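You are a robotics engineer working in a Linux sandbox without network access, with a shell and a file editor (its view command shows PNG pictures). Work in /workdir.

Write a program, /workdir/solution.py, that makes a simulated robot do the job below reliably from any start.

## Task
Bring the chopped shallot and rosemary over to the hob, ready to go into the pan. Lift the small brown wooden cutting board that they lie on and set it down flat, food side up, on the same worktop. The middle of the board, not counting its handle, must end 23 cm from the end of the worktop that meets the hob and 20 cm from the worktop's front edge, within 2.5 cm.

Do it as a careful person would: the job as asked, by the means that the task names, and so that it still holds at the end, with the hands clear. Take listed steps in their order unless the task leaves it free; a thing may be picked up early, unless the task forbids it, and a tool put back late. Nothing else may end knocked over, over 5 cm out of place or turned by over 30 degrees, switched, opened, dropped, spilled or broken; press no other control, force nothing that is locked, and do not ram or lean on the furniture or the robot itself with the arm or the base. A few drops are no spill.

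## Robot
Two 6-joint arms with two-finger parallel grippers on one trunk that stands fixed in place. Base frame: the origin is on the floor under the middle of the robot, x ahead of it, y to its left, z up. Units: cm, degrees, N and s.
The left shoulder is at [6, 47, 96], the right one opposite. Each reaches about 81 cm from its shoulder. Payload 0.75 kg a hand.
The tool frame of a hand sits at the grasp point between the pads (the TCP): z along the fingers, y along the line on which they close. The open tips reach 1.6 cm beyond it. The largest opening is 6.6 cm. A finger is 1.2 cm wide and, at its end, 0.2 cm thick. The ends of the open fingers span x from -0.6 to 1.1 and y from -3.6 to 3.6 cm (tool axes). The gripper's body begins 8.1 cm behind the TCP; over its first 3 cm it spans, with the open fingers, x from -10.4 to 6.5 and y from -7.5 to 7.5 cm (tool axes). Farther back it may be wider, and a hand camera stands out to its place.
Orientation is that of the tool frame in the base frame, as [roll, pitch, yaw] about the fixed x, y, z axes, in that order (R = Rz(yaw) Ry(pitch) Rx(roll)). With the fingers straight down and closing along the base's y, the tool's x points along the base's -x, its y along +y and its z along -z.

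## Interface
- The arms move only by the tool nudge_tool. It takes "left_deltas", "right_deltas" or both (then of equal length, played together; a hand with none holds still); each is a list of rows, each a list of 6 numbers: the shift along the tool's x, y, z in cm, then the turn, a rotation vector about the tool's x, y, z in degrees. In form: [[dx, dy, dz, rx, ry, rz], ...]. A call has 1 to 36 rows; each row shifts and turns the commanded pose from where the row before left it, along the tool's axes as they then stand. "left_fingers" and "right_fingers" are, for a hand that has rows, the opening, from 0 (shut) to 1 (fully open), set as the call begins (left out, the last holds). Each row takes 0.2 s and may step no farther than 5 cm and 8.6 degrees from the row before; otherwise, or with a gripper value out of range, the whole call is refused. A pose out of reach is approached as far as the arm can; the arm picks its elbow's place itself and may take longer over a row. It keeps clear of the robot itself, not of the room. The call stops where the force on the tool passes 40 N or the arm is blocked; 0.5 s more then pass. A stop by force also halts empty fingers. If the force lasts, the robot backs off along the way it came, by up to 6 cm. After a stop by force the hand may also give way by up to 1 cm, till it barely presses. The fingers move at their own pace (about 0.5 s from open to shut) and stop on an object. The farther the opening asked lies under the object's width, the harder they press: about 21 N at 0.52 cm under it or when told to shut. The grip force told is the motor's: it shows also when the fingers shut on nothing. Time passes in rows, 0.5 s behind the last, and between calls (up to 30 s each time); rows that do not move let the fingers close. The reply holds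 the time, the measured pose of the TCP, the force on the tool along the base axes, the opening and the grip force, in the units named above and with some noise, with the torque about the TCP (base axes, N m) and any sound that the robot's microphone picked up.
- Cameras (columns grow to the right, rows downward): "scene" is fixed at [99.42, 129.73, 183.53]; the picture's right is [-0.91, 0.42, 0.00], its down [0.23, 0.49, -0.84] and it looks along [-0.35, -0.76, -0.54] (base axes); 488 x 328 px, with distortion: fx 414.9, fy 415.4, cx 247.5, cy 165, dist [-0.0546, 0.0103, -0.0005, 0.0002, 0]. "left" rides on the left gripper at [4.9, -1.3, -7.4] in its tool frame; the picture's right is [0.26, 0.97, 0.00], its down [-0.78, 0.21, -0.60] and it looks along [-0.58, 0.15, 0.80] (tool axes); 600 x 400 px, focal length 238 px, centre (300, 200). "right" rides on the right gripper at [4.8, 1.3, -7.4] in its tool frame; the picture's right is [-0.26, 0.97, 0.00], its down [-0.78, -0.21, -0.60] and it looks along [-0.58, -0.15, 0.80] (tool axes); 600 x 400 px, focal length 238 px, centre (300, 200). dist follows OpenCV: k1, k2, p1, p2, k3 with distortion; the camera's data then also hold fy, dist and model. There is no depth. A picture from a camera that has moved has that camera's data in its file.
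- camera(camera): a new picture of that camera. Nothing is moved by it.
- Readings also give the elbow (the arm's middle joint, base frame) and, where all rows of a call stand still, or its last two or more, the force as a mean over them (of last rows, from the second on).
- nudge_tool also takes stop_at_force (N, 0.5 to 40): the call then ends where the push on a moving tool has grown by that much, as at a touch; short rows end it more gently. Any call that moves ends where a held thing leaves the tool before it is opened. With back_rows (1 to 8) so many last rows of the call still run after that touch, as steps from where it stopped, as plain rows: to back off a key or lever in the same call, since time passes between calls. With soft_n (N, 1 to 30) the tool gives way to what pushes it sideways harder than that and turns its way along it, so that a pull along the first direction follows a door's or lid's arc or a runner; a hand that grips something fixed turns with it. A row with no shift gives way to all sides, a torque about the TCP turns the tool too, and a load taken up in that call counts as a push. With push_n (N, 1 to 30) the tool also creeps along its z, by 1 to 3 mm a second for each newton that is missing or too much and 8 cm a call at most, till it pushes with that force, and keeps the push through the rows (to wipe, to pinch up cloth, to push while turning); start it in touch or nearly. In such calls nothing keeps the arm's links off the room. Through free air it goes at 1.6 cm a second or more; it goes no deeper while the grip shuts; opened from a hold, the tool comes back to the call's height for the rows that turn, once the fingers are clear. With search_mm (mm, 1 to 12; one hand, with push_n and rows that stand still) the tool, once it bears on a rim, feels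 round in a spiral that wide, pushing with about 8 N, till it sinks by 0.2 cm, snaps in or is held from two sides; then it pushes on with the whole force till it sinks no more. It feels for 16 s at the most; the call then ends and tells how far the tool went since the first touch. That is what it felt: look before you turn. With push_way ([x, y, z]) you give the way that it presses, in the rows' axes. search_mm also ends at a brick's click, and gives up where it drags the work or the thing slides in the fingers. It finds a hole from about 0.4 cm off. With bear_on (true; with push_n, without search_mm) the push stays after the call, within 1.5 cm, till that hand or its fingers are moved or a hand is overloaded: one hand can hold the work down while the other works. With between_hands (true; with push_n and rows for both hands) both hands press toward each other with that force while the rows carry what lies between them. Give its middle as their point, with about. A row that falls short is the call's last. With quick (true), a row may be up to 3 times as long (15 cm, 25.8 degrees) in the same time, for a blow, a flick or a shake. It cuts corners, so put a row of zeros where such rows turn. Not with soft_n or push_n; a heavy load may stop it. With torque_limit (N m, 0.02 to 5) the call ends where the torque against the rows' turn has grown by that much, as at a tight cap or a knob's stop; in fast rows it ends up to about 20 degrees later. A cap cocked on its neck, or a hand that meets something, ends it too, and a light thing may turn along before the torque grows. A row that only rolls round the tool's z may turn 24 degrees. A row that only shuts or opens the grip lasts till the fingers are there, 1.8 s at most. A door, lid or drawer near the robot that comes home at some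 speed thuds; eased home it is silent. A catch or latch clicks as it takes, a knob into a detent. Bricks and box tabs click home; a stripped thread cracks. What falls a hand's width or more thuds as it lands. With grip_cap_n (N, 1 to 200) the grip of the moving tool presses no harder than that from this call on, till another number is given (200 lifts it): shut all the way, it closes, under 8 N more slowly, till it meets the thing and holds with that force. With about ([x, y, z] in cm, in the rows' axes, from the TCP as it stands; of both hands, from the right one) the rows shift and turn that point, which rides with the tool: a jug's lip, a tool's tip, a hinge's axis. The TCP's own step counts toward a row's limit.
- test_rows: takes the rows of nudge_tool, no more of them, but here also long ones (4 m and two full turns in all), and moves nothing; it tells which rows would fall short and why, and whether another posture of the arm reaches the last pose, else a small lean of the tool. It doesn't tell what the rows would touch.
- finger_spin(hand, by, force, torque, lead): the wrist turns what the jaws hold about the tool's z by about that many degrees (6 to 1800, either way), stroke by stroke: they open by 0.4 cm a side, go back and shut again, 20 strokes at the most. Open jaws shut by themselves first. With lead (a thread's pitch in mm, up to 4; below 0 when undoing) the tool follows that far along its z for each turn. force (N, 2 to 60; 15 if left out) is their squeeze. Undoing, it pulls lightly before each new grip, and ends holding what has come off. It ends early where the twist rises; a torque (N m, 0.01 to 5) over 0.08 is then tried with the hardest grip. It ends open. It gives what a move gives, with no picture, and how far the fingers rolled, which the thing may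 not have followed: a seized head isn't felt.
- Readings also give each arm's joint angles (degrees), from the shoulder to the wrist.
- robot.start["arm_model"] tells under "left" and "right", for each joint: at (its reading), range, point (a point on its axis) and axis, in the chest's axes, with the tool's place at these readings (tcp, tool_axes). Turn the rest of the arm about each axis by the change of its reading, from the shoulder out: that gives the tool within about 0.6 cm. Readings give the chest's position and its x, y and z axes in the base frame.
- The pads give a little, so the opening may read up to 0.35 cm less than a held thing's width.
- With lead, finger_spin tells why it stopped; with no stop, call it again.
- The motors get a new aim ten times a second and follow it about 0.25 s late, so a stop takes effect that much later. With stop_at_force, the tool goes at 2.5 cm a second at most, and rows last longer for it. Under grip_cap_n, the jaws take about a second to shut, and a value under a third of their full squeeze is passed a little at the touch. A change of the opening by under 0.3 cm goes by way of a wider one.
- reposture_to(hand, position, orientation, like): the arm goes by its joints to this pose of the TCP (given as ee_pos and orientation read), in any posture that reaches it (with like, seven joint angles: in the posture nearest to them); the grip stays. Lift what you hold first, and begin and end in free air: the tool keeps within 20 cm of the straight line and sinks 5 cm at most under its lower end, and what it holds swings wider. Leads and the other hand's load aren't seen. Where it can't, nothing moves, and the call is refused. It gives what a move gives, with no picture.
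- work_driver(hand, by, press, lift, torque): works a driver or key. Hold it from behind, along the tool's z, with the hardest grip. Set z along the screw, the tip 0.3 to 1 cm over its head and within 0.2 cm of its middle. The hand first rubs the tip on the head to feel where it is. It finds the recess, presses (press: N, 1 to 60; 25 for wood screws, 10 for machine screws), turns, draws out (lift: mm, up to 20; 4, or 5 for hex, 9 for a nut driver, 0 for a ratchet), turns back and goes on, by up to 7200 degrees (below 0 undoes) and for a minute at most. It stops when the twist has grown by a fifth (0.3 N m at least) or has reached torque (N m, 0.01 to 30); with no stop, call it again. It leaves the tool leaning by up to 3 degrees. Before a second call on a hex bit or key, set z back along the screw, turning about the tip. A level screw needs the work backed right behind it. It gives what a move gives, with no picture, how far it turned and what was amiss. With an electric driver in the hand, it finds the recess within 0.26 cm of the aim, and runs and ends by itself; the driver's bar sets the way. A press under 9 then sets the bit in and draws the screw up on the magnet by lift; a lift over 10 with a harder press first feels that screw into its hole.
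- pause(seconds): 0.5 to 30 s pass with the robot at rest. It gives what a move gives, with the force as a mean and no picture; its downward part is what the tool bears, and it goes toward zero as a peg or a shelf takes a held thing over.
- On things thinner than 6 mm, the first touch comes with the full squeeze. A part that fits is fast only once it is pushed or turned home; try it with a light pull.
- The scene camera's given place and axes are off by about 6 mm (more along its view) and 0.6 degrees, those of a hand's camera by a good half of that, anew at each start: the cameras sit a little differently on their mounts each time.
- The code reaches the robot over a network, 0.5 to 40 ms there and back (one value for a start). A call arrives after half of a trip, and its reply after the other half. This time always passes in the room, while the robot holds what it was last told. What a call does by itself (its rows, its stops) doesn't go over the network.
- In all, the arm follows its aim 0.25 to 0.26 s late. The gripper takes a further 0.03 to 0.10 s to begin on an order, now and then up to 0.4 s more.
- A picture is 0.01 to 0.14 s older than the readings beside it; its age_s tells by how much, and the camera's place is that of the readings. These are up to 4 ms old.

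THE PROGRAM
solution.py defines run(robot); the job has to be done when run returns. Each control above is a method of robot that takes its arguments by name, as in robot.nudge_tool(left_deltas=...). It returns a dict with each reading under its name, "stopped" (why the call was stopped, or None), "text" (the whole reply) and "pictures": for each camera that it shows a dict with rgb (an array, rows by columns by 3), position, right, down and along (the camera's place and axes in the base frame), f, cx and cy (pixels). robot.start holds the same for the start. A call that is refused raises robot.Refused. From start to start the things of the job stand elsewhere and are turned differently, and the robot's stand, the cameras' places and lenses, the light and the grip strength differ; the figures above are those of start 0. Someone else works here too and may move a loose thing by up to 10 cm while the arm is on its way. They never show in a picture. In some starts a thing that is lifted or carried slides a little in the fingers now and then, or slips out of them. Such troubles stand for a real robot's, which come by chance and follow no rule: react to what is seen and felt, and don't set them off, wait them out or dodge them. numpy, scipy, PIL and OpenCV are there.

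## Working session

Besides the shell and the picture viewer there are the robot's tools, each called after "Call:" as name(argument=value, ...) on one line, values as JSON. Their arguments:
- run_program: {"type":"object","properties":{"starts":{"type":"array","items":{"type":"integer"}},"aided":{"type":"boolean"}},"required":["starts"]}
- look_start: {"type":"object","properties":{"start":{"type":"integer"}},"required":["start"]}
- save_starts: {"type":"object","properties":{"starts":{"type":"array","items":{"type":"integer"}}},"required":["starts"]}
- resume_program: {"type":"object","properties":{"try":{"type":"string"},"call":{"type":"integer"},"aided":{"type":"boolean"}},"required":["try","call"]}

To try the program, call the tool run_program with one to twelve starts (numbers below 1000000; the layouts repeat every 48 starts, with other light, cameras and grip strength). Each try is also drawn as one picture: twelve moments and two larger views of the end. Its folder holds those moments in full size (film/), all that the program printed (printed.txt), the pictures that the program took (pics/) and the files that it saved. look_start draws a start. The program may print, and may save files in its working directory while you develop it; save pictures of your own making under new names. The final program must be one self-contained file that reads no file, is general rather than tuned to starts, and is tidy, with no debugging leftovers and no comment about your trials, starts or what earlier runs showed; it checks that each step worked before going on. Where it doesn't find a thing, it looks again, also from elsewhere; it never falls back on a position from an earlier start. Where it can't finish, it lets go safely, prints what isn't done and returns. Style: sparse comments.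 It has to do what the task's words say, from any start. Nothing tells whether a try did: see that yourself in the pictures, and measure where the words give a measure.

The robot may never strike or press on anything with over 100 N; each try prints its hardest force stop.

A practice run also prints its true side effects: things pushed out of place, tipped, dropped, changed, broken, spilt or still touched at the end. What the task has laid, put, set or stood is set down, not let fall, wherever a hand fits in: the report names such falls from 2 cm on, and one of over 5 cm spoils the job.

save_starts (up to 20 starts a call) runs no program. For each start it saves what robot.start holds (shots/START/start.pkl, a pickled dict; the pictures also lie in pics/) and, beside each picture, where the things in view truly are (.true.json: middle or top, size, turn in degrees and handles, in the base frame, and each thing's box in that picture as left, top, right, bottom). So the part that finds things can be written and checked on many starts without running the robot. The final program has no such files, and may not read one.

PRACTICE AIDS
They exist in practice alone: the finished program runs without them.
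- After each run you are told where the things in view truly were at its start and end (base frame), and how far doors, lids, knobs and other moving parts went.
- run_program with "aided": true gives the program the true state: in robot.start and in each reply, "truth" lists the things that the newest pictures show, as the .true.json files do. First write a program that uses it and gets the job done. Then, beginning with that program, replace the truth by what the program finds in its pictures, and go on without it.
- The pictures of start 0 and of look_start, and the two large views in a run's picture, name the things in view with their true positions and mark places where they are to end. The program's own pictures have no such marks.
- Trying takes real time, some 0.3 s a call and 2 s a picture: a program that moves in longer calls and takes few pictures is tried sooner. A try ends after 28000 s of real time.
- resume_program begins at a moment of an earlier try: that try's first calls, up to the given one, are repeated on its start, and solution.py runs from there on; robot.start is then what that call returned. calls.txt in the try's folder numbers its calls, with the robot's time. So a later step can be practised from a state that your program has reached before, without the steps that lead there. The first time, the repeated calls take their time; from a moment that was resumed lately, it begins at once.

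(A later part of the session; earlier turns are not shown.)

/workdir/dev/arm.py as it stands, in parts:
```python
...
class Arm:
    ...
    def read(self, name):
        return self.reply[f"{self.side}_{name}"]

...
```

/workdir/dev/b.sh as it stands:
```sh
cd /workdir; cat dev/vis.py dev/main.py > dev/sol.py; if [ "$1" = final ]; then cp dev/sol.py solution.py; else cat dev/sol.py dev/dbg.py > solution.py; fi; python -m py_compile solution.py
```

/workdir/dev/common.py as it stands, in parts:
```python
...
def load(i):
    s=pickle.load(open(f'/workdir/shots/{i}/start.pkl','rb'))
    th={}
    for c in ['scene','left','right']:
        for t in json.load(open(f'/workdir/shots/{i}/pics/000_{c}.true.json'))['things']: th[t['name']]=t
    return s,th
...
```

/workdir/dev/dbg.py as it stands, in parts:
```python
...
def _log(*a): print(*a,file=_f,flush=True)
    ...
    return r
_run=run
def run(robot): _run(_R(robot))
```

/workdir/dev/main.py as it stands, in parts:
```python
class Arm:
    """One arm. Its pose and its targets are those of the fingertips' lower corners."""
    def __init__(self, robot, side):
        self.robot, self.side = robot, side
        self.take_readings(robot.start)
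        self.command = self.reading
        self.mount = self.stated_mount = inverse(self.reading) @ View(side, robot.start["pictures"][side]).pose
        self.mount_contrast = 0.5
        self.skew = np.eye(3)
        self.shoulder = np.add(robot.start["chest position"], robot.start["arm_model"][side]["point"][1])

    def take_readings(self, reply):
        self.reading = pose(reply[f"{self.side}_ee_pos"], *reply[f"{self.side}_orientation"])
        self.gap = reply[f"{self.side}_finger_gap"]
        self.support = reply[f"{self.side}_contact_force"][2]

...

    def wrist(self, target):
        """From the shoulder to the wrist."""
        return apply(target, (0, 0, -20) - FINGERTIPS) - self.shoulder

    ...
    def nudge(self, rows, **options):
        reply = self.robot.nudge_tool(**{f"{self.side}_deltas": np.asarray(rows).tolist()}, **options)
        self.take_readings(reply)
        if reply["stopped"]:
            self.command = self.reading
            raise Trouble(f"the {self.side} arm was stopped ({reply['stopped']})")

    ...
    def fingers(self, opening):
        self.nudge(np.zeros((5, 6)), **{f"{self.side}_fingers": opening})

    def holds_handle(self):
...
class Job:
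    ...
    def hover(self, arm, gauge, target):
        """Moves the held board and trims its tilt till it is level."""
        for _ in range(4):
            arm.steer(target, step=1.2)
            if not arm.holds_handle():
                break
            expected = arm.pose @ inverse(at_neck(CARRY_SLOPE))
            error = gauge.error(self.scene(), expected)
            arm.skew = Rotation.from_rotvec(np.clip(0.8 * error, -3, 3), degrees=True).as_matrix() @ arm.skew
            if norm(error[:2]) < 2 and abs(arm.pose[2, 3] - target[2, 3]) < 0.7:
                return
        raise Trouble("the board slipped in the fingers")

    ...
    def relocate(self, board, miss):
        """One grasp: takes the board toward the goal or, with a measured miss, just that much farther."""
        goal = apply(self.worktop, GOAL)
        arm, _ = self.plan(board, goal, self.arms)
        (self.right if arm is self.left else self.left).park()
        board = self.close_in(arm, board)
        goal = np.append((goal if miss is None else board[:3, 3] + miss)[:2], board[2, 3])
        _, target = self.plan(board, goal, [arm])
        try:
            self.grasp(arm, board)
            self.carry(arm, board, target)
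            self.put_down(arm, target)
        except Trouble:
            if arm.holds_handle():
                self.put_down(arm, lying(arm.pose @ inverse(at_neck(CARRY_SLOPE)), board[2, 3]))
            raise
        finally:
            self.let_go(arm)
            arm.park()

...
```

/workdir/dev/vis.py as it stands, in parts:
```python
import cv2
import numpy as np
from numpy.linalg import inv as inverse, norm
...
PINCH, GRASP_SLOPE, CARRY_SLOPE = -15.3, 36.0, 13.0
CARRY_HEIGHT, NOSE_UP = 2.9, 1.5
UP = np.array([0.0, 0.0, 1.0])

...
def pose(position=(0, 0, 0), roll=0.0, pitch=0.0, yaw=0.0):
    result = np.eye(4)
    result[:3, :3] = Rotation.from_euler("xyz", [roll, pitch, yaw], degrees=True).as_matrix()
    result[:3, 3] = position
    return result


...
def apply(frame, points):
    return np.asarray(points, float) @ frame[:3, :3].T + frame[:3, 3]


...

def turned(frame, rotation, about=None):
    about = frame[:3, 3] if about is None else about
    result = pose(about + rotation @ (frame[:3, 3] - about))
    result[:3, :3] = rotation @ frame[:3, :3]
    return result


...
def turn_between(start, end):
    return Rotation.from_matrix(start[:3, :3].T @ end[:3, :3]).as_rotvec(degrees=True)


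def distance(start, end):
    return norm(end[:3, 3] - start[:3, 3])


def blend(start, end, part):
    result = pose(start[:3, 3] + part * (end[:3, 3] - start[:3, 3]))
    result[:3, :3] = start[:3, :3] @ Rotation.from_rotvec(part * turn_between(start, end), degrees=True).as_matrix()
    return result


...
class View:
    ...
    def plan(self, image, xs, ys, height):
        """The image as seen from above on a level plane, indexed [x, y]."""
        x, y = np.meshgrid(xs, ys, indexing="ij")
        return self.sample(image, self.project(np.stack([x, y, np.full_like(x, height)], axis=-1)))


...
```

```bash
cd /workdir && d=$(ls -d runs/018*start15); grep -v " camera " $d/log.txt | grep -v "touch_down\|mount_shift\|> fit \[" | tr -s ' ' | sed 's/go_over.//' | cut -c1-170
```

```text
 > find_board [54.7 6.2 93.1][0. 0. 0.1]
 > find_edge [29.2 6.3 91.4][ 0. 0. -0.5]
3 r overlook/travel [ 26.6 -23.4 115. ][-21.4 84.5 -7.4] F [ 9 11 9] g 6.6 0.0 T[49.3, 6.5, 92.2] y0.0 f0.0 t0.0 J [ 51 -6 0 77 -5 107 36]
5 r find_worktop/travel [ 29.3 -37.1 98.8][-19.9 85.3 -5.9] F [12 6 4] g 6.6 0.0 T[49.3, 6.5, 92.2] y0.0 f0.0 t0.0 J [ 25 -20 0 122 -2 75 11]
 > find_worktop [ 28.4 -52.6 91.4][ 0. 0. -0.5]
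 > find_board [54.7 6.1 93.1][0. 0. 0.1]
 > plan right[ 48.6 -29.8 93.1][ 0. 0. -12.5]
8 l park/travel [ 30.1 47. 113.9][ 1.1 70.6 1.2] F [7 0 9] g 6.59 0.1 T[49.3, 6.5, 92.2] y0.0 f0.0 t0.0 J [ 1 -32 0 102 -1 90 1]
9 r close_in/travel [ 29.1 -37.2 99.8][-20.4 86.3 -6.5] F [ 1 2 -8] g 6.6 0.1 T[49.3, 6.5, 92.2] y0.0 f0.0 t0.0 J [ 24 -20 0 120 -2 78 11]
10 r close_in/travel [ 31.4 -1.8 106.4][-0.1 55.2 0. ] F [ -4 -18 -8] g 6.6 0.0 T[49.3, 6.5, 92.2] y0.0 f0.0 t0.0 J [ 73 24 0 60 -33 86 72]
 > fit_from_hand [52.7 7. 91.2][ 1. 5.2 -0.7]0.83
12 r close_in/travel [33.7 6.8 99.6][ 1. 50.5 -0.2] F [ -5 -26 -7] g 6.6 0.1 T[49.3, 6.5, 92.2] y0.0 f0.0 t0.0 J [ 75 48 0 33 -38 88 73]
14 r close_in/travel [35.9 6.5 92.2][ 1.2 41.5 -0.1] F [ 7 29 -2] g 6.6 0.1 T[49.3, 6.5, 92.2] y0.0 f0.0 t0.0 J [ 75 46 0 54 -50 72 89]
 > close_in [54.4 5.7 91.8][ 0. 0. -0.7]
 > plan right[ 48.6 -29.8 91.8][ 0. 0. -12.5]
16 r grasp/steer [37.1 5.8 92.1][ 4.5 40.1 2. ] F [ 7 28 -2] g 6.6 0.0 T[49.3, 6.5, 92.2] y0.0 f0.0 t0.0 J [ 74 44 0 59 -52 68 93]
17 r grasp/steer [38.3 5.7 92.5][ 5.8 39.9 2.8] F [-5 -9 -2] g 6.6 0.1 T[49.3, 6.5, 92.2] y0.0 f0.0 t0.0 J [ 73 44 0 59 -52 66 93]
18 r grasp/steer [39. 6. 91.5][ 6.1 40.4 2.9] F [ -8 -22 1] g 6.6 0.0 T[49.3, 6.5, 92.2] y0.0 f0.0 t0.0 J [ 72 45 0 58 -51 66 92]
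19 r grasp/steer [39. 6. 90.4][ 5.1 40.7 2.4] F [-10 -22 3] g 6.6 0.1 T[49.3, 6.5, 92.2] y0.0 f0.0 t0.0 J [ 72 47 0 57 -51 66 92]
23 r grasp/fingers [39.3 6.1 90.3][ 5. 39.6 2.6] F [-3 3 14] g 4.43 31.3 T[49.6, 6.9, 92.2] y-1.0 f0.0 t0.0 J [ 72 47 0 57 -52 65 93]
25 r carry/steer [39.1 5.9 90.3][ 4.4 40.8 1.9] F [2 3 0] g 4.39 30.1 T[49.6, 6.8, 92.2] y0.0 f0.0 t0.0 J [ 72 47 0 57 -51 66 92]
26 r carry/steer [39.2 5.4 91.1][ 3.4 29.9 -0.5] F [ 6 11 -3] g 4.37 29.7 T[49.2, 6.7, 92.9] y0.0 f0.0 t1.2 J [ 74 47 0 61 -64 68 102]
27 r carry/steer [38.7 5.9 93.1][ 2.9 21.7 0.3] F [ 4 8 -4] g 4.37 30.0 T[48.4, 7.7, 94.7] y2.0 f1.6 t3.4 J [ 76 47 0 63 -73 70 107]
28 r carry/hover/steer [39.1 5.8 94.7][ 3.6 16.1 0.4] F [ 3 9 -4] g 4.37 29.8 T[48.6, 7.8, 97.3] y2.0 f3.9 t6.3 J [ 77 47 0 63 -79 72 110]
 > error [ 0.86 -0.84 1.46]
30 r carry/hover/steer [36.5 5.8 94.7][ 2.7 16.3 -1.2] F [ -3 -19 -6] g 4.37 29.7 T[46.1, 7.5, 97.4] y1.0 f4.1 t6.3 J [ 79 47 0 63 -78 76 110]
 > error [0.76 0.2 0.23]
32 r carry/hover/steer [35.9 2.9 90.4][ 0.2 18. -4.2] F [ -4 -21 1] g 4.37 29.7 T[45.6, 4.5, 92.7] y-1.0 f-0.2 t1.0 J [ 79 47 0 72 -77 76 116]
 TEXT stopped in row 4 (right hand): the force on the tool passed its limit at 40 N (the readings are from after the stop); the commanded pose is now the measured one st 
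33 r put_down/steer [35.8 3. 90.3][ 1.1 18.9 -4. ] F [-1 -1 -8] g 4.37 30.2 T[45.6, 4.5, 92.3] y-1.0 f0.0 t0.2 J [ 79 47 0 72 -76 76 116]
34 r put_down/steer [35.7 3. 90.4][ 0.4 26.1 -4.3] F [ -3 2 -10] g 4.39 30.1 T[45.7, 4.4, 92.4] y-1.0 f0.0 t0.3 J [ 78 44 0 70 -68 73 110]
35 r put_down/steer [35.8 3.1 90.5][ 1.9 33.5 -3.1] F [ -2 3 -11] g 4.39 29.5 T[46.1, 4.3, 92.3] y0.0 f0.0 t0.2 J [ 76 42 0 70 -61 70 105]
36 r put_down/steer [35.7 3.1 90.5][ 2.3 41.4 -2.3] F [ -3 2 -10] g 4.39 29.9 T[46.4, 4.2, 92.3] y1.0 f0.0 t0.0 J [ 74 41 0 68 -52 68 98]
43 r let_go/fingers [36.3 3.2 90.3][ 4.2 40.5 -0.7] F [ 1 14 4] g 6.62 0.6 T[46.6, 4.3, 92.2] y0.0 f0.0 t0.0 J [ 74 41 0 69 -53 66 100]
44 r let_go/steer [33.9 2.9 92.3][ 2.3 41.1 -2.2] F [ 2 4 -8] g 6.57 0.1 T[46.6, 4.3, 92.2] y0.0 f0.0 t0.0 J [ 76 38 0 69 -52 71 98]
45 r park/travel [34. 3.2 98.6][-1.4 40.2 -4. ] F [ 1 2 -8] g 6.57 0.0 T[46.6, 4.3, 92.2] y0.0 f0.0 t0.0 J [ 77 37 0 59 -50 79 87]
46 r park/travel [ 30.2 -46.5 114.6][ 9.2 74.1 8.1] F [ -6 2 -10] g 6.57 0.0 T[46.6, 4.3, 92.2] y0.0 f0.0 t0.0 J [ -1 -28 0 98 3 95 0]
 > find_board [52. 4. 93.1][0. 0. 0.]
 > plan right[ 48.6 -29.8 93.1][ 0. 0. -12.5]
48 r close_in/travel [ 29.8 -1. 106.8][ 2.9 59.3 2. ] F [ -4 -20 -9] g 6.57 0.1 T[46.6, 4.3, 92.2] y0.0 f0.0 t0.0 J [ 74 25 0 55 -29 89 72]
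 > fit_from_hand [51.6 4.9 92.6][ 0.9 -0.6 1. ]0.82
50 r close_in/travel [31. 4.3 99.9][ 4.1 48.9 3. ] F [-1 -5 2] g 6.57 0.1 T[46.6, 4.3, 92.2] y0.0 f0.0 t0.0 J [ 77 34 0 57 -40 79 83]
52 r close_in/travel [33. 4. 95.][ 3.7 39.8 1.2] F [0 4 6] g 6.57 0.1 T[46.6, 4.3, 92.2] y0.0 f0.0 t0.0 J [ 78 36 0 67 -52 71 96]
 > close_in [52.1 3.1 91.7][ 0. 0. -0.7]
 > plan right[ 48.6 -29.8 91.7][ 0. 0. -12.5]
54 r grasp/steer [34.9 3.5 92.3][ 3.3 40.3 0.3] F [0 5 6] g 6.57 0.2 T[46.6, 4.3, 92.2] y0.0 f0.0 t0.0 J [ 76 39 0 69 -53 68 98]
55 r grasp/steer [36. 3.3 90.7][ 3.3 40.9 0. ] F [-3 -9 3] g 6.57 0.1 T[46.6, 4.3, 92.2] y0.0 f0.0 t0.0 J [ 74 40 0 69 -53 66 98]
56 r grasp/steer [36.5 3.2 90.3][ 3.4 40.7 -0.2] F [ -6 -12 4] g 6.56 0.1 T[46.6, 4.3, 92.2] y0.0 f0.0 t0.0 J [ 74 40 0 69 -53 66 98]
57 r grasp/steer [36.6 3.3 90.3][ 3.7 40.6 0.1] F [ -9 -18 5] g 6.6 0.7 T[46.7, 4.3, 92.2] y0.0 f0.0 t0.0 J [ 74 40 0 69 -53 65 99]
60 r grasp/fingers [37. 3.5 90.3][ 3.9 39.7 0.5] F [-10 -18 10] g 4.38 31.0 T[47.3, 4.6, 92.3] y0.0 f0.0 t0.0 J [ 74 41 0 68 -54 65 99]
62 r carry/steer [36.9 3.4 90.3][ 3.6 41.3 0.2] F [ 0 -2 -2] g 4.38 31.5 T[47.3, 4.5, 92.3] y1.0 f0.0 t0.0 J [ 73 41 0 68 -52 65 97]
63 r carry/steer [37. 2.8 91.9][ 2.7 29.2 -1.8] F [4 4 0] g 4.38 31.0 T[47.0, 4.3, 93.4] y0.0 f0.0 t2.3 J [ 76 41 0 72 -66 69 108]
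64 r carry/steer [36.4 3.3 92.4][ 2.7 22. -1.4] F [ 2 1 -2] g 4.38 30.7 T[46.1, 5.0, 94.0] y1.0 f0.7 t2.7 J [ 78 43 0 73 -74 72 113]
65 r carry/hover/steer [36.9 3.3 92.8][ 2.8 16.3 -1.8] F [ 0 -2 -1] g 4.38 31.1 T[46.4, 5.2, 95.4] y1.0 f2.1 t4.3 J [ 78 44 0 73 -80 74 117]
 > error [0. 0. 0.]
67 r carry/hover/steer [36.5 3.4 92.7][ 2.4 15.9 -1.8] F [ 1 1 -2] g 4.38 30.7 T[45.9, 5.3, 95.4] y1.0 f2.0 t4.3 J [ 79 44 0 73 -80 75 117]
 > error [0. 0. 0.]
69 r carry/hover/steer [35.5 -4.3 91.1][-0. 16.3 -5. ] F [ 3 20 -16] g 4.38 31.2 T[45.2, -2.3, 93.5] y0.0 f0.1 t2.4 J [ 78 35 0 94 -81 75 127]
 > error [ 0.63 -0.45 1.82]
71 r carry/hover/steer [35.7 -4.1 92.5][ 1.5 16.8 -5.6] F [ 2 2 -17] g 4.38 31.2 T[45.4, -2.4, 94.9] y-2.0 f1.9 t3.3 J [ 78 34 0 93 -80 75 126]
 > error [0. 0. 0.]
73 r carry/hover/steer [ 35. -11.2 94.1][ 2.6 17. -9.2] F [ 4 16 -15] g 4.38 31.4 T[45.0, -10.0, 96.3] y-5.0 f3.4 t4.7 J [ 77 24 0 108 -79 76 132]
 > error [-0.66 0.11 1.3 ]
75 r carry/hover/steer [ 35. -11.7 93.8][ 3.3 16.8 -9.7] F [ 2 9 -9] g 4.38 30.8 T[44.9, -10.7, 96.1] y-6.0 f3.0 t4.7 J [ 77 24 0 109 -79 76 134]
 > error [-0.23 0.34 0.28]
77 r carry/hover/steer [ 35. -11.9 93.7][ 3.3 16.5 -10.1] F [ -1 -10 -1] g 4.38 30.7 T[44.9, -10.9, 96.0] y-6.0 f2.8 t4.7 J [ 77 24 0 109 -79 77 134]
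 > error [-0.07 0.09 0.22]
79 r carry/hover/steer [ 35. -11.8 92.9][ 2.4 16.5 -10.6] F [ -2 -16 -3] g 4.38 31.2 T[44.9, -10.8, 95.2] y-6.0 f2.1 t3.7 J [ 77 25 0 108 -79 77 135]
 > error [0.47 0.03 0.18]
81 r carry/hover/steer [ 34.4 -18.7 91.9][ -0.2 16.5 -14.1] F [ 2 15 -17] g 4.38 31.0 T[44.4, -18.0, 93.1] y-9.0 f0.1 t1.5 J [ 76 20 0 122 -80 77 140]
 > error [1.07 2.62 0.73]
83 r carry/hover/steer [ 34.5 -19. 92.8][ 1. 14.7 -14.6] F [ 5 13 -16] g 4.38 31.2 T[44.5, -18.4, 94.2] y-9.0 f1.8 t2.2 J [ 76 19 0 122 -80 79 141]
 > error [-0.17 0.91 -0.29]
85 r carry/hover/steer [ 33.5 -26.2 93.5][ 1.6 13.7 -17. ] F [ 3 13 -17] g 4.38 30.8 T[43.7, -25.9, 95.0] y-12.0 f2.3 t3.2 J [ 74 10 0 136 -81 79 147]
 > error [0.07 0.56 0.51]
87 r put_down/steer [ 33.7 -26.5 92.8][ 2.8 15.2 -16.7] F [ 0 6 -6] g 4.38 30.8 T[43.9, -26.2, 94.0] y-12.0 f1.3 t2.1 J [ 73 10 0 137 -82 77 149]
88 r put_down/steer [ 33.7 -26.7 91. ][ 1.1 21.5 -17.4] F [-4 0 -9] g 4.38 31.6 T[44.0, -26.5, 92.2] y-12.0 f0.0 t0.0 J [ 72 10 0 136 -78 72 145]
89 r put_down/steer [ 33.7 -26.2 90.9][ 1.5 29.7 -16.9] F [-6 1 -2] g 4.38 31.0 T[44.2, -26.5, 92.2] y-12.0 f0.0 t0.0 J [ 69 5 0 135 -73 65 137]
90 r put_down/steer [ 33.7 -26. 90.8][ 2.7 37.1 -15.2] F [-10 2 8] g 4.38 30.9 T[44.3, -26.5, 92.2] y-12.0 f0.0 t0.0 J [ 66 2 0 134 -67 59 128]
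92 r let_go/fingers [ 33.9 -26.1 90.4][ 3.1 37.9 -15.5] F [-4 2 9] g 6.58 0.1 T[44.4, -26.5, 92.2] y-11.0 f0.0 t0.0 J [ 65 2 0 134 -67 58 129]
93 r let_go/steer [ 31.2 -26.2 93.2][ 0.9 38.6 -17.4] F [ 3 1 -10] g 6.59 0.0 T[44.4, -26.5, 92.2] y-11.0 f0.0 t0.0 J [ 70 -3 0 133 -60 65 122]
94 r park/travel [ 31.5 -26.2 100.4][ -0.8 37.4 -17.7] F [ 3 1 -9] g 6.59 0.0 T[44.4, -26.5, 92.2] y-11.0 f0.0 t0.0 J [ 70 -11 0 125 -56 73 108]
95 r park/travel [ 30.1 -46.7 114.7][ 4.9 69.9 0.1] F [ -7 0 -10] g 6.59 0.1 T[44.4, -26.5, 92.2] y-11.0 f0.0 t0.0 J [ 1 -32 0 101 0 91 5]
 > find_board [ 49.8 -27.8 93.1][ 0. 0. -11.3]
97 r overlook/travel [ 27. -30.8 115.7][-62.2 83.1 -48.7] F [ -7 -8 -12] g 6.59 0.0 T[44.4, -26.5, 92.2] y-11.0 f0.0 t0.0 J [ 42 -13 0 82 -7 111 26]
 > fit_from_hand [ 47.8 -25. 92.4][ 3.5 4.2 -11.3]0.91
 > measure_miss [ 0.05 -4.22 -0. ]
 > plan right[ 48.6 -29.8 93.1][ 0. 0. -14.5]
99 r close_in/travel [ 29.4 -23.6 107.5][ 0.8 53.9 -9.9] F [0 0 6] g 6.59 0.0 T[44.4, -26.5, 92.2] y-11.0 f0.0 t0.0 J [ 66 -15 0 107 -35 80 80]
 > fit_from_hand [ 47.4 -27.1 90.5][ 2.4 4.8 -13.1]0.97
101 r close_in/travel [ 29.1 -23.2 100.2][ 4.6 48.6 -9.6] F [0 0 7] g 6.59 0.1 T[44.4, -26.5, 92.2] y-11.0 f0.0 t0.0 J [ 70 -13 0 121 -44 69 99]
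103 r close_in/travel [ 30.6 -24.4 95.4][ 3.7 39.7 -12. ] F [0 1 6] g 6.59 0.2 T[44.4, -26.5, 92.2] y-11.0 f0.0 t0.0 J [ 71 -7 0 130 -58 64 117]
 > close_in [ 48.8 -30.1 91.7][ 0. 0. -15.4]
 > plan right[ 48.8 -34.3 91.7][ 0. 0. -20.5]
105 r grasp/steer [ 32.3 -25.3 91.9][ 2.9 39.5 -13. ] F [-2 3 7] g 6.59 0.0 T[44.4, -26.5, 92.2] y-11.0 f0.0 t0.0 J [ 67 -2 0 133 -63 59 123]
106 r grasp/steer [ 33.2 -25.9 91. ][ 1.9 40.1 -14.4] F [-3 -2 6] g 6.59 0.0 T[44.4, -26.5, 92.2] y-11.0 f0.0 t0.0 J [ 65 0 0 134 -64 57 123]
107 r grasp/steer [ 33.9 -25.9 90.5][ 2.6 40. -14.2] F [-5 -2 8] g 6.56 0.1 T[44.4, -26.5, 92.2] y-11.0 f0.0 t0.0 J [ 64 1 0 134 -65 56 125]
108 r grasp/steer [ 34.1 -25.7 90.4][ 3. 39.4 -13.4] F [-11 -1 18] g 6.58 0.4 T[44.6, -26.5, 92.2] y-12.0 f0.0 t0.0 J [ 64 1 0 134 -66 55 126]
109 r grasp/fingers [ 34.3 -25.7 90.5][ 3. 39. -13.1] F [ 0 -3 -2] g 4.8 0.0 T[45.1, -26.3, 92.2] y-11.0 f0.0 t0.0 J [ 64 1 0 134 -67 55 126]
 TEXT stopped in row 1 (right hand): the force on the tool passed its limit at 40 N (the readings are from after the stop); the commanded pose is now the measured one .0]
110 r put_down/steer [ 35. -26. 92.][ 3.2 18.9 -14.6] F [1 0 6] g 4.8 0.7 T[45.2, -26.0, 92.2] y-12.0 f0.0 t0.0 J [ 70 10 0 136 -83 71 147]
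111 r put_down/steer [ 34.7 -25.9 90.5][ 0.5 24. -13.9] F [-2 4 -6] g 4.81 0.0 T[45.2, -26.0, 92.2] y-12.0 f0.0 t0.0 J [ 69 9 0 136 -81 66 143]
112 r put_down/steer [ 34.7 -25.8 90.4][ 2.4 32. -13.4] F [-6 3 -5] g 4.83 0.8 T[45.2, -26.0, 92.2] y-12.0 f0.0 t0.0 J [ 66 4 0 135 -75 60 135]
113 r put_down/steer [ 35. -25.7 90.5][ 3.3 39.8 -12.2] F [-8 3 2] g 4.79 0.6 T[45.7, -26.2, 92.2] y-12.0 f0.0 t0.0 J [ 62 1 0 133 -67 53 124]
116 r let_go/fingers [ 35.3 -25.4 90.5][ 4.9 39.3 -11.1] F [-6 1 12] g 6.57 0.0 T[45.9, -26.2, 92.2] y-11.0 f0.0 t0.0 J [ 62 1 0 133 -68 52 126]
117 r let_go/steer [ 32.8 -25.8 92.9][ 2.1 40.7 -14.2] F [ 3 0 -9] g 6.57 0.1 T[45.9, -26.2, 92.2] y-11.0 f0.0 t0.0 J [ 66 -4 0 132 -60 59 118]
118 r park/travel [ 32.6 -25.9 99.4][ 0.6 41.1 -15.4] F [ 2 2 -8] g 6.57 0.1 T[45.9, -26.2, 92.2] y-11.0 f0.0 t0.0 J [ 66 -10 0 125 -53 68 104]
119 r park/travel [ 29.5 -47. 113.7][12.2 73. 11.3] F [ -7 2 -10] g 6.57 0.1 T[45.9, -26.2, 92.2] y-11.0 f0.0 t0.0 J [ -4 -31 0 102 4 93 -2]
 > find_board [ 51.3 -27.8 93.1][ 0. 0. -11.]
121 r overlook/travel [ 27.1 -31. 114.9][-71.2 84.7 -58.2] F [ -7 -9 -10] g 6.57 0.0 T[45.9, -26.2, 92.2] y-11.0 f0.0 t0.0 J [ 41 -13 0 84 -6 110 26]
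 > fit_from_hand [ 49.4 -24.8 92.5][ 3.6 4.2 -11.5]0.93
 > measure_miss [-1.26 -4.5 -0. ]
 > plan right[ 48.6 -29.8 93.1][ 0. 0. -14.5]
123 r close_in/travel [ 30.6 -24.1 106.9][ 1. 55.6 -10.4] F [ 0 -1 6] g 6.57 0.1 T[45.9, -26.2, 92.2] y-11.0 f0.0 t0.0 J [ 62 -14 0 107 -33 78 78]
 > fit_from_hand [ 49.1 -26.7 90.6][ 3. 4.7 -12.9]0.96
125 r close_in/travel [ 30.4 -23.4 99.6][ 5.7 49.9 -9.2] F [ 0 -1 6] g 6.57 0.1 T[45.9, -26.2, 92.2] y-11.0 f0.0 t0.0 J [ 66 -12 0 121 -43 66 98]
127 r close_in/travel [ 31.7 -24.4 94.8][ 4.6 41.1 -12.2] F [0 1 6] g 6.57 0.0 T[45.9, -26.2, 92.2] y-11.0 f0.0 t0.0 J [ 68 -6 0 130 -58 62 117]
 > close_in [ 50.2 -29.9 91.8][ 0. 0. -15.7]
 > plan right[ 49. -34.4 91.8][ 0. 0. -20.5]
129 r grasp/steer [ 33.6 -24.9 92. ][ 3.2 39.9 -13.1] F [-1 2 8] g 6.57 0.1 T[45.9, -26.2, 92.2] y-11.0 f0.0 t0.0 J [ 65 -1 0 131 -63 58 122]
130 r grasp/steer [ 34.7 -25.6 91.1][ 2.6 40.3 -14.7] F [-4 -6 3] g 6.57 0.1 T[45.9, -26.2, 92.2] y-11.0 f0.0 t0.0 J [ 62 1 0 132 -64 56 122]
131 r grasp/steer [ 35.4 -25.6 90.5][ 3. 40.3 -13.9] F [-3 0 7] g 6.56 0.1 T[45.9, -26.2, 92.2] y-11.0 f0.0 t0.0 J [ 61 2 0 132 -66 54 123]
132 r grasp/steer [ 35.6 -25.5 90.4][ 3.3 39.3 -13. ] F [-6 1 15] g 6.57 0.1 T[46.1, -26.2, 92.2] y-12.0 f0.0 t0.0 J [ 61 2 0 132 -68 54 124]
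133 r grasp/fingers [ 35.7 -25.6 90.4][ 3.5 39.1 -13.3] F [-6 2 17] g 4.38 30.6 T[46.4, -26.2, 92.2] y-11.0 f0.0 t0.0 J [ 61 2 0 132 -68 54 125]
135 r carry/steer [ 35.1 -25.9 90.6][ 2. 41.9 -15. ] F [ 3 2 -12] g 4.37 30.8 T[46.0, -26.5, 92.3] y-11.0 f0.0 t0.1 J [ 61 2 0 131 -63 54 120]
136 r carry/steer [ 35.8 -25.7 93.3][ 3.7 27.1 -14. ] F [-1 0 0] g 0.01 23.7 T[46.1, -26.3, 92.2] y-12.0 f0.0 t0.0 J [ 66 3 0 133 -77 64 135]
 TEXT stopped in row 10 (right hand): the held thing left the tool; the commanded pose is now the measured one t joints allow a turn about the tool's z of: [40.0, -310.0]
137 r let_go/fingers [ 35.8 -25.7 93.3][ 3.8 27.1 -14. ] F [-2 0 0] g 6.58 0.1 T[46.1, -26.3, 92.2] y-12.0 f0.0 t0.0 J [ 66 3 0 133 -77 64 135]
138 r let_go/steer [ 33.2 -25.2 96.2][ 2.4 27.2 -14.6] F [ 3 0 -11] g 6.58 0.1 T[46.1, -26.3, 92.2] y-12.0 f0.0 t0.0 J [ 71 -2 0 132 -71 70 128]
139 r park/travel [ 33.2 -25.1 99.6][ 1.3 27.3 -14.8] F [ 1 2 -10] g 6.58 0.0 T[46.1, -26.3, 92.2] y-12.0 f0.0 t0.0 J [ 71 -6 0 128 -68 73 120]
140 r park/travel [ 29.8 -47. 113.8][13.2 72.6 12.8] F [ -7 2 -10] g 6.58 0.0 T[46.1, -26.3, 92.2] y-12.0 f0.0 t0.0 J [ -5 -30 0 101 5 92 -3]
 > find_board [ 51.5 -27.9 93.1][ 0. 0. -11.1]
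142 r overlook/travel [ 26.9 -31. 114.8][-67.8 84.7 -54.7] F [ -7 -7 -10] g 6.58 0.1 T[46.1, -26.3, 92.2] y-12.0 f0.0 t0.0 J [ 41 -13 0 84 -6 110 26]
 > fit_from_hand [ 49.6 -24.9 92.5][ 3.7 4.1 -11.8]0.93
 > measure_miss [-1.44 -4.49 -0. ]
 > plan right[ 48.6 -29.8 93.1][ 0. 0. -14.5]
144 r close_in/travel [ 30.9 -24. 106.8][ 0.9 55.5 -10.5] F [0 0 7] g 6.58 0.1 T[46.1, -26.3, 92.2] y-12.0 f0.0 t0.0 J [ 62 -14 0 107 -34 78 78]
 > fit_from_hand [ 49.2 -27. 90.5][ 2.7 4.8 -13.3]0.96
146 r close_in/travel [ 30.6 -23.2 99.5][ 5.2 49.8 -9.6] F [0 0 6] g 6.58 0.0 T[46.1, -26.3, 92.2] y-12.0 f0.0 t0.0 J [ 66 -11 0 121 -43 66 98]
148 r close_in/travel [ 32. -24.2 94.6][ 4.6 40.9 -12. ] F [1 0 7] g 6.58 0.1 T[46.1, -26.3, 92.2] y-12.0 f0.0 t0.0 J [ 68 -5 0 130 -58 61 117]
 > close_in [ 50.4 -30. 91.9][ 0. 0. -15.9]
 > plan right[ 48.9 -34.5 91.9][ 0. 0. -20.5]
150 r grasp/steer [ 34. -25.1 92.2][ 3. 39.9 -13.7] F [-2 2 6] g 6.58 0.0 T[46.1, -26.3, 92.2] y-12.0 f0.0 t0.0 J [ 64 -1 0 131 -63 58 121]
151 r grasp/steer [ 34.9 -25.6 91.1][ 2.8 40.3 -14.6] F [-3 -1 7] g 6.58 0.1 T[46.1, -26.3, 92.2] y-12.0 f0.0 t0.0 J [ 62 1 0 131 -64 56 122]
152 r grasp/steer [ 35.5 -25.8 90.5][ 2.7 40.3 -14.5] F [-3 -1 6] g 6.57 0.1 T[46.1, -26.3, 92.2] y-12.0 f0.0 t0.0 J [ 61 2 0 131 -65 54 123]
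153 r grasp/steer [ 35.7 -25.6 90.4][ 3.3 39.9 -13.4] F [-8 1 14] g 6.61 1.0 T[46.1, -26.3, 92.2] y-12.0 f0.0 t0.0 J [ 61 2 0 132 -67 53 124]
154 r grasp/fingers [ 35.9 -25.7 90.5][ 3.4 39.6 -13.7] F [-5 3 14] g 4.38 30.9 T[46.6, -26.2, 92.3] y-11.0 f0.0 t0.0 J [ 61 2 0 132 -67 54 124]
156 r carry/steer [ 35.3 -26. 90.6][ 1.9 41.6 -14.9] F [ 4 1 -13] g 4.38 31.5 T[46.2, -26.6, 92.3] y-11.0 f0.0 t0.2 J [ 60 1 0 131 -63 54 120]
157 r carry/steer [ 35.8 -26.1 93.1][ 3.1 27.7 -15.5] F [ 1 -2 3] g 4.38 30.7 T[46.3, -26.3, 94.0] y-12.0 f0.0 t3.5 J [ 66 3 0 133 -76 64 134]
158 r carry/steer [ 35.6 -25.6 92.7][ 3.1 21. -15. ] F [3 0 0] g 4.38 30.9 T[45.9, -25.3, 93.9] y-11.0 f0.4 t3.0 J [ 69 8 0 134 -82 70 142]
159 r carry/hover/steer [ 35.7 -25.8 93. ][ 2.2 15.9 -15.6] F [2 0 1] g 4.38 31.2 T[45.9, -25.3, 95.1] y-11.0 f2.1 t3.5 J [ 70 11 0 135 -85 74 146]
 > error [-0.18 0.74 4.54]
161 r carry/hover/steer [ 34.6 -28.9 92.8][ 1.6 14.9 -22.5] F [ 4 6 -8] g 4.38 31.2 T[44.8, -29.6, 95.0] y-17.0 f1.8 t3.7 J [ 70 11 0 136 -80 79 148]
 > error [0. 0. 0.]
163 r put_down/steer [ 34.5 -29.3 91.8][ 1.6 17.6 -23.6] F [ 2 8 -12] g 4.38 31.1 T[44.7, -30.2, 93.5] y-18.0 f1.2 t1.3 J [ 69 11 0 137 -78 77 148]
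164 r put_down/steer [ 34.6 -29.3 91.2][ 1.6 24.5 -22.7] F [ -2 2 -13] g 4.38 30.8 T[45.0, -30.4, 92.7] y-18.0 f0.0 t0.9 J [ 67 7 0 137 -75 70 142]
165 r put_down/steer [ 34.5 -29.1 90.6][ 2.1 31.8 -22.5] F [ -3 2 -13] g 4.38 30.9 T[45.0, -30.5, 92.3] y-18.0 f0.0 t0.1 J [ 64 4 0 136 -70 64 136]
166 r put_down/steer [ 34.6 -28.9 90.6][ 3.4 40. -20.8] F [-2 5 -8] g 4.38 31.1 T[45.3, -30.7, 92.2] y-18.0 f0.0 t0.0 J [ 60 0 0 134 -64 58 126]
170 r let_go/fingers [ 35. -28.4 90.6][ 6.3 39.3 -18.9] F [-3 -3 8] g 6.55 0.1 T[45.5, -30.7, 92.2] y-18.0 f0.0 t0.0 J [ 60 0 0 134 -66 57 130]
171 r let_go/steer [ 32.5 -28.5 93.4][ 3.8 40.2 -21.5] F [ 2 0 -11] g 6.6 0.0 T[45.5, -30.7, 92.2] y-18.0 f0.0 t0.0 J [ 64 -5 0 133 -58 64 123]
172 r park/travel [ 32.4 -28.4 99.7][ 2.4 40.6 -22.7] F [ 3 2 -9] g 6.6 0.0 T[45.5, -30.7, 92.2] y-18.0 f0.0 t0.0 J [ 65 -11 0 126 -53 73 110]
173 r park/travel [ 29.8 -46.9 113.8][12.5 72.6 8.4] F [ -7 2 -10] g 6.6 0.1 T[45.5, -30.7, 92.2] y-18.0 f0.0 t0.0 J [ -3 -31 0 102 3 92 2]
 > find_board [ 50.6 -33.1 93.1][ 0. 0. -17.8]
175 r overlook/travel [ 27. -30.7 115.1][-68.2 84.6 -55.1] F [ -7 -8 -12] g 6.6 0.1 T[45.5, -30.7, 92.2] y-18.0 f0.0 t0.0 J [ 41 -13 0 83 -6 110 26]
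 > fit_from_hand [ 48.8 -30. 92.1][ 3.1 4.4 -18.2]0.92
 > measure_miss [-0.68 0.28 -0. ]
```

```bash
cd /workdir && for s in 17 34; do d=$(ls -d runs/018*start$s); echo == $s; grep -v " camera " $d/log.txt | grep -v "mount_shift\|> fit \[" | tr -s ' ' | sed 's/go_over.//' | cut -c1-170 | grep -B9 -A3 "TEXT stopped"; done
```

```text
== 17
14 l close_in/travel [28.6 13.6 95.7][-3.5 36.4 -1.8] F [ 0 -2 5] g 6.6 0.1 T[42.4, 13.9, 92.2] y0.0 f0.0 t0.0 J [ 80 4 0 119 -63 63 116]
 > close_in [47.4 13.5 92.6][-0. 0. -0.4]
 > plan left[49.9 -1.9 92.6][ 0. 0. -3.5]
16 l grasp/steer [30.2 13.4 92.8][-1.9 36.6 -1.8] F [-1 -2 6] g 6.6 0.1 T[42.4, 13.9, 92.2] y0.0 f0.0 t0.0 J [ 78 8 0 120 -66 58 118]
17 l grasp/steer [31.3 13.7 92. ][-1.6 36.8 -1.4] F [-1 -1 5] g 6.6 0.0 T[42.4, 13.9, 92.2] y0.0 f0.0 t0.0 J [ 76 9 0 120 -67 57 119]
18 l grasp/steer [31.9 13.8 91.1][-1.4 36.9 -1.2] F [-4 5 4] g 6.6 0.1 T[42.4, 13.9, 92.2] y0.0 f0.0 t0.0 J [ 74 11 0 120 -68 56 120]
19 l grasp/steer [32. 13.7 91.1][-1.9 36.9 -1.3] F [-8 11 8] g 6.6 0.0 T[42.4, 13.9, 92.2] y0.0 f0.0 t0.0 J [ 74 11 0 120 -69 55 120]
20 l grasp/touch_down [32.1 13.5 91.1][-1.9 36.3 -1.8] F [-10 8 14] g 6.6 0.0 T[42.6, 13.8, 92.2] y0.0 f0.0 t0.0 J [ 74 11 0 120 -70 55 121]
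21 l grasp/fingers [32.2 13.4 91.1][-2. 36.1 -2. ] F [ 2 -1 -1] g 5.64 0.0 T[43.1, 13.7, 92.2] y0.0 f0.0 t0.0 J [ 74 11 0 120 -70 55 121]
 TEXT stopped in row 1 (left hand): the force on the tool passed its limit at 40 N (the readings are from after the stop); the commanded pose is now the measured one .0] 
22 l let_go/fingers [32.2 13.5 91.1][-2. 36.2 -1.9] F [ 1 -3 1] g 6.58 0.0 T[43.1, 13.7, 92.2] y0.0 f0.0 t0.0 J [ 74 11 0 120 -70 55 121]
23 l let_go/steer [29.7 13.8 94.3][-0.4 36.6 -0.9] F [ 0 1 -10] g 6.59 0.0 T[43.1, 13.7, 92.2] y0.0 f0.0 t0.0 J [ 78 6 0 119 -64 61 114]
24 l park/travel [29.6 14. 99.3][ 1.1 36.9 -0.3] F [ 0 0 -9] g 6.59 0.1 T[43.1, 13.7, 92.2] y0.0 f0.0 t0.0 J [ 78 1 0 114 -59 66 104]
--
41 l carry/steer [32.9 13.4 93.9][-2.3 24.5 -1.3] F [ 2 -1 2] g 4.43 32.8 T[43.5, 13.4, 94.1] y0.0 f0.0 t3.8 J [ 77 12 0 121 -80 64 130]
42 l carry/steer [32.5 13.3 93.5][-2.2 17.7 -1.1] F [ 1 -1 0] g 4.42 33.0 T[43.0, 13.2, 94.4] y0.0 f1.4 t2.9 J [ 80 16 0 122 -86 69 138]
43 l carry/hover/steer [32.8 13.5 93.8][-1.4 12.2 -0.5] F [ 1 1 -1] g 4.42 33.1 T[43.2, 13.4, 95.7] y0.0 f2.0 t4.8 J [ 80 18 0 123 -90 74 142]
 > error [-0.67 -2.78 0.64]
45 l carry/hover/steer [32.6 13.3 93.1][ 0.1 14. -1.1] F [ 0 -4 -11] g 4.42 32.8 T[43.0, 13.1, 94.7] y-1.0 f1.6 t3.3 J [ 80 18 0 123 -90 72 140]
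 > error [-0.4 -0.18 -0.1 ]
47 l carry/hover/steer [32.8 13.4 93.3][ 0.2 14.8 -1.1] F [ -1 -4 -17] g 4.42 32.6 T[43.2, 13.2, 94.7] y-1.0 f1.8 t3.1 J [ 80 18 0 123 -89 71 139]
 > error [-0.05 0.01 -0.02]
49 l carry/hover/steer [34. 6.1 96. ][-3.1 13.2 -3.6] F [ 0 -1 -1] g 0.0 23.6 T[44.0, 9.2, 92.2] y0.0 f0.0 t0.0 J [ 80 24 0 107 -89 71 132]
 TEXT stopped in row 7 (left hand): the held thing left the tool; the commanded pose is now the measured one ft joints allow a turn about the tool's z of: [300.0, -40.0] 
50 l let_go/fingers [33.9 6.1 95.9][-3.2 13.2 -3.5] F [-2 2 -1] g 6.58 0.1 T[44.0, 9.2, 92.2] y0.0 f0.0 t0.0 J [ 80 24 0 107 -88 71 132]
51 l let_go/steer [31.1 6. 98.2][-2.7 13.1 -3.5] F [ 3 -12 -6] g 6.58 0.1 T[44.0, 9.2, 92.2] y0.0 f0.0 t0.0 J [ 84 20 0 107 -85 74 128]
52 l park/travel [31. 6.1 99.2][-1.6 13.3 -3.5] F [ 2 2 -8] g 6.58 0.0 T[44.0, 9.2, 92.2] y0.0 f0.0 t0.0 J [ 84 19 0 106 -84 74 125]
== 34
20 l grasp/touch_down [45.7 13.8 90.9][-3.3 37.4 0.5] F [-5 4 9] g 6.59 0.0 T[55.4, 12.5, 92.2] y0.0 f0.0 t0.0 J [ 55 20 0 105 -70 44 108]
21 l grasp/touch_down [45.8 13.7 90.8][-3.2 37. 0.4] F [-8 2 12] g 6.59 0.1 T[55.5, 12.4, 92.2] y0.0 f0.0 t0.0 J [ 55 21 0 105 -71 44 109]
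22 l grasp/fingers [45.9 13.9 90.8][-3.2 36.9 0.8] F [-7 6 11] g 4.37 27.7 T[55.9, 12.5, 92.2] y0.0 f0.0 t0.0 J [ 55 21 0 105 -71 45 109]
24 l carry/steer [45.5 14.1 90.9][-2.8 39.5 1.1] F [ 2 -2 -4] g 4.37 27.9 T[55.6, 12.6, 92.3] y0.0 f0.0 t0.0 J [ 55 20 0 104 -66 44 104]
25 l carry/steer [45.5 14.2 93.1][-2.8 25.9 1.8] F [ 3 -1 2] g 4.4 28.1 T[55.2, 12.4, 93.7] y0.0 f0.0 t3.0 J [ 58 20 0 109 -86 52 123]
26 l carry/steer [45.2 13.8 93.9][-2.5 19.3 1.9] F [2 0 1] g 4.36 27.9 T[54.7, 11.8, 94.9] y-1.0 f1.8 t3.4 J [ 61 21 0 110 -93 57 130]
27 l carry/hover/steer [45.6 14. 95.2][-2.4 13.8 2. ] F [ 2 -2 1] g 4.36 27.8 T[55.0, 11.9, 97.1] y-1.0 f3.6 t6.0 J [ 61 22 0 111 -98 61 134]
 > error [-0.53 -1.2 -3.46]
29 l carry/hover/steer [36.8 13.6 95. ][-0.2 13.3 4.8] F [0 3 1] g 0.01 20.6 T[48.0, 12.1, 92.2] y1.0 f0.0 t0.0 J [ 74 20 0 116 -89 73 135]
 TEXT stopped in row 8 (left hand): the held thing left the tool; the commanded pose is now the measured one right_elbow: [-4.94, -46.83, 124.69] | left joints allow a tu
30 l let_go/fingers [36.8 13.6 95. ][-0.2 13.2 4.7] F [-1 3 1] g 6.61 0.1 T[48.0, 12.1, 92.2] y1.0 f0.0 t0.0 J [ 74 20 0 116 -89 73 135]
31 l let_go/steer [34. 13.3 97.1][ 0.9 13.2 4.9] F [ 3 -10 -8] g 6.61 0.0 T[48.0, 12.1, 92.2] y1.0 f0.0 t0.0 J [ 79 16 0 116 -84 76 130]
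32 l park/travel [33.9 13.3 99.3][ 2.2 13.4 4.9] F [ 0 2 -10] g 6.61 0.1 T[48.0, 12.1, 92.2] y1.0 f0.0 t0.0 J [ 79 13 0 115 -83 77 125]
```

```bash
cd /workdir && d=$(ls -d runs/018*start17); ls $d; head -5 $d/calls.txt | cut -c1-300; cat $d/printed.txt | cut -c1-300; cd dev; python -c "
from common import load
s=load(17)[0]
import pprint; pprint.pprint(s['arm_model'],width=200,compact=True); print([k for k in s])"
```

```text
calls.txt
film
film.png
log.txt
pics
printed.txt
solution.py
1 0.1 s camera
2 1.1 s camera
3 3.1 s nudge_tool
4 3.1 s camera
5 5.3 s nudge_tool
Looking again: the left arm was stopped (stopped in row 1 (left hand): the force on the tool passed its limit at 40 N (the readings are from after the stop); the commanded pose is now the measured one).
Looking again: the left arm was stopped (stopped in row 7 (left hand): the held thing left the tool; the commanded pose is now the measured one).
The board lies by the hob, 1.4 cm from the asked place.
{'left': {'at': [34.64, 2.43, 0.0, 82.79, -0.03, 95.41, 34.5],
          'axis': [[0.0, 0.0, -1.0], [0.5684, 0.8228, 0.0], [0.0, 0.0, 0.0], [0.5684, 0.8228, 0.0], [-0.8199, 0.5664, -0.0834], [0.5683, 0.8228, 0.0006], [0.0087, -0.0068, 0.9999]],
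          'point': [[6.0, 47.0, -4.8], [6.0, 47.0, 0.0], [6.0, 47.0, 0.0], [11.94, 42.9, 29.72], [28.34, 31.57, 31.39], [36.54, 25.91, 32.22], [36.45, 25.98, 21.75]],
          'range': [[-175.0, 175.0], [-104.0, 70.0], [0.0, 0.0], [2.0, 178.0], [-175.0, 175.0], [-105.0, 126.0], [-175.0, 175.0]],
          'slides': [False, False, False, False, False, False, False],
          'tcp': [36.37, 26.04, 12.25],
          'tool_axes': [[-1.0, 0.0015, 0.0079], [0.0015, 1.0, 0.0067], [-0.0079, 0.0068, -0.9999]]},
 'right': {'at': [61.19, 23.41, 0.0, 53.17, 0.13, 104.2, 61.13],
           'axis': [[0.0, 0.0, 1.0], [-0.8762, 0.4819, 0.0], [0.0, 0.0, 0.0], [-0.8762, 0.4819, 0.0], [0.4688, 0.8523, 0.2321], [-0.8765, 0.4815, 0.0022], [-0.0085, -0.0109, -0.9999]],
           'point': [[6.0, -47.0, -4.81], [6.0, -47.0, 0.0], [6.0, -47.0, 0.0], [14.38, -31.77, 25.17], [23.75, -14.72, 29.81], [28.44, -6.2, 32.13], [28.35, -6.32, 21.66]],
           'range': [[-175.0, 175.0], [-104.0, 70.0], [0.0, 0.0], [2.0, 178.0], [-175.0, 175.0], [-105.0, 126.0], [-175.0, 175.0]],
           'slides': [False, False, False, False, False, False, False],
           'tcp': [28.28, -6.42, 12.16],
           'tool_axes': [[-1.0, -0.0008, 0.0077], [-0.0009, 0.9999, -0.0109], [-0.0077, -0.0109, -0.9999]]}}
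['stopped', 'text', 't', 'left_ee_pos', 'left_orientation', 'left_contact_force', 'left_torque', 'left_finger_gap', 'left_finger_force', 'left_joint angles', 'left_elbow', 'right_ee_pos', 'right_orientation', 'right_contact_force', 'right_torque', 'right_finger_gap', 'right_finger_force', 'right_joint angles', 'right_elbow', 'chest position', 'chest axes', 'pictures', 'arm_model']
```

```bash
cd /workdir/dev && cp main.py main_v1.py && cp vis.py vis_v1.py && python - <<'E'
import re
m=open('main.py').read()
m=m.replace('''        self.shoulder = np.add(robot.start["chest position"], robot.start["arm_model"][side]["point"][1])
''','''        self.model, self.chest = robot.start["arm_model"][side], pose(robot.start["chest position"])
        self.shoulder = apply(self.chest, self.model["point"][1])
''')
m=m.replace('''        self.gap = reply[f"{self.side}_finger_gap"]
''','''        self.joints = np.array(reply[f"{self.side}_joint angles"])
        self.gap = reply[f"{self.side}_finger_gap"]
''')
m=m.replace('''    def wrist(self, target):''','''    def jacobian(self):
        """How the tool shifts and turns for a degree of each joint."""
        chain, columns = self.chest, []
        for change, point, axis in zip(self.joints - self.model["at"], self.model["point"], self.model["axis"]):
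            point, axis = apply(chain, point), chain[:3, :3] @ axis
            columns.append([*np.radians(np.cross(axis, self.reading[:3, 3] - point)), *axis])
            chain = turned(chain, rotation_by(change * axis), about=point)
        return np.transpose(columns)

    def wrist(self, target):''')
m=m.replace('''        self.nudge(np.zeros((5, 6)), **{f"{self.side}_fingers": opening})
''','''        """A stop by force halts the fingers but also eases the hand, so they are told again."""
        for _ in range(3):
            with suppress(Trouble):
                return self.nudge(np.zeros((5, 6)), **{f"{self.side}_fingers": opening})
''')
m=m.replace("Rotation.from_rotvec(np.clip(0.8 * error, -3, 3), degrees=True).as_matrix()","rotation_by(np.clip(0.8 * error, -3, 3))")
m=m.replace('''        _, target = self.plan(board, goal, [arm])
''','''        target = self.plan(board, goal, [arm])[1] @ pose((-CREEP, 0, 0))
''')
open('main.py','w').write(m)
v=open('vis.py').read()
v=v.replace('import cv2\n','from contextlib import suppress\n\nimport cv2\n')
v=v.replace('CARRY_HEIGHT, NOSE_UP = 2.9, 1.5\n','CARRY_HEIGHT, NOSE_UP = 2.9, 0.5\nCREEP = 0.7  # how far gripping and touching down nudge the board forward\n')
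v=v.replace('''def turned(frame''','''def rotation_by(turn):
    return Rotation.from_rotvec(turn, degrees=True).as_matrix()


def turned(frame''')
v=v.replace("Rotation.from_rotvec(part * turn_between(start, end), degrees=True).as_matrix()","rotation_by(part * turn_between(start, end))")
v=v.replace('''def distance(start''','''def twist(start, end):
    """The shift and the turn between two poses, along the base's axes."""
    return np.append(end[:3, 3] - start[:3, 3], start[:3, :3] @ turn_between(start, end))


def distance(start''')
open('vis.py','w').write(v)
d=open('dbg.py').read()
d=d.replace("_run=run\n","""_dr=Arm.drive
def drive(s,*a,**k):
    q=s.joints;_dr(s,*a,**k);J=s.jacobian();i=[0,1,3,4,5,6]
    _log('  > lag',s.side[0],_sys._getframe(2).f_code.co_name,(np.linalg.pinv(J,1e-4)@twist(s.reading,s.command))[i],'dq',(s.joints-q)[i].round(1),'q',s.joints[i].round(0))
Arm.drive=drive
_run=run
""")
open('dbg.py','w').write(d)
E
sh b.sh
```

```text
(no output)
```

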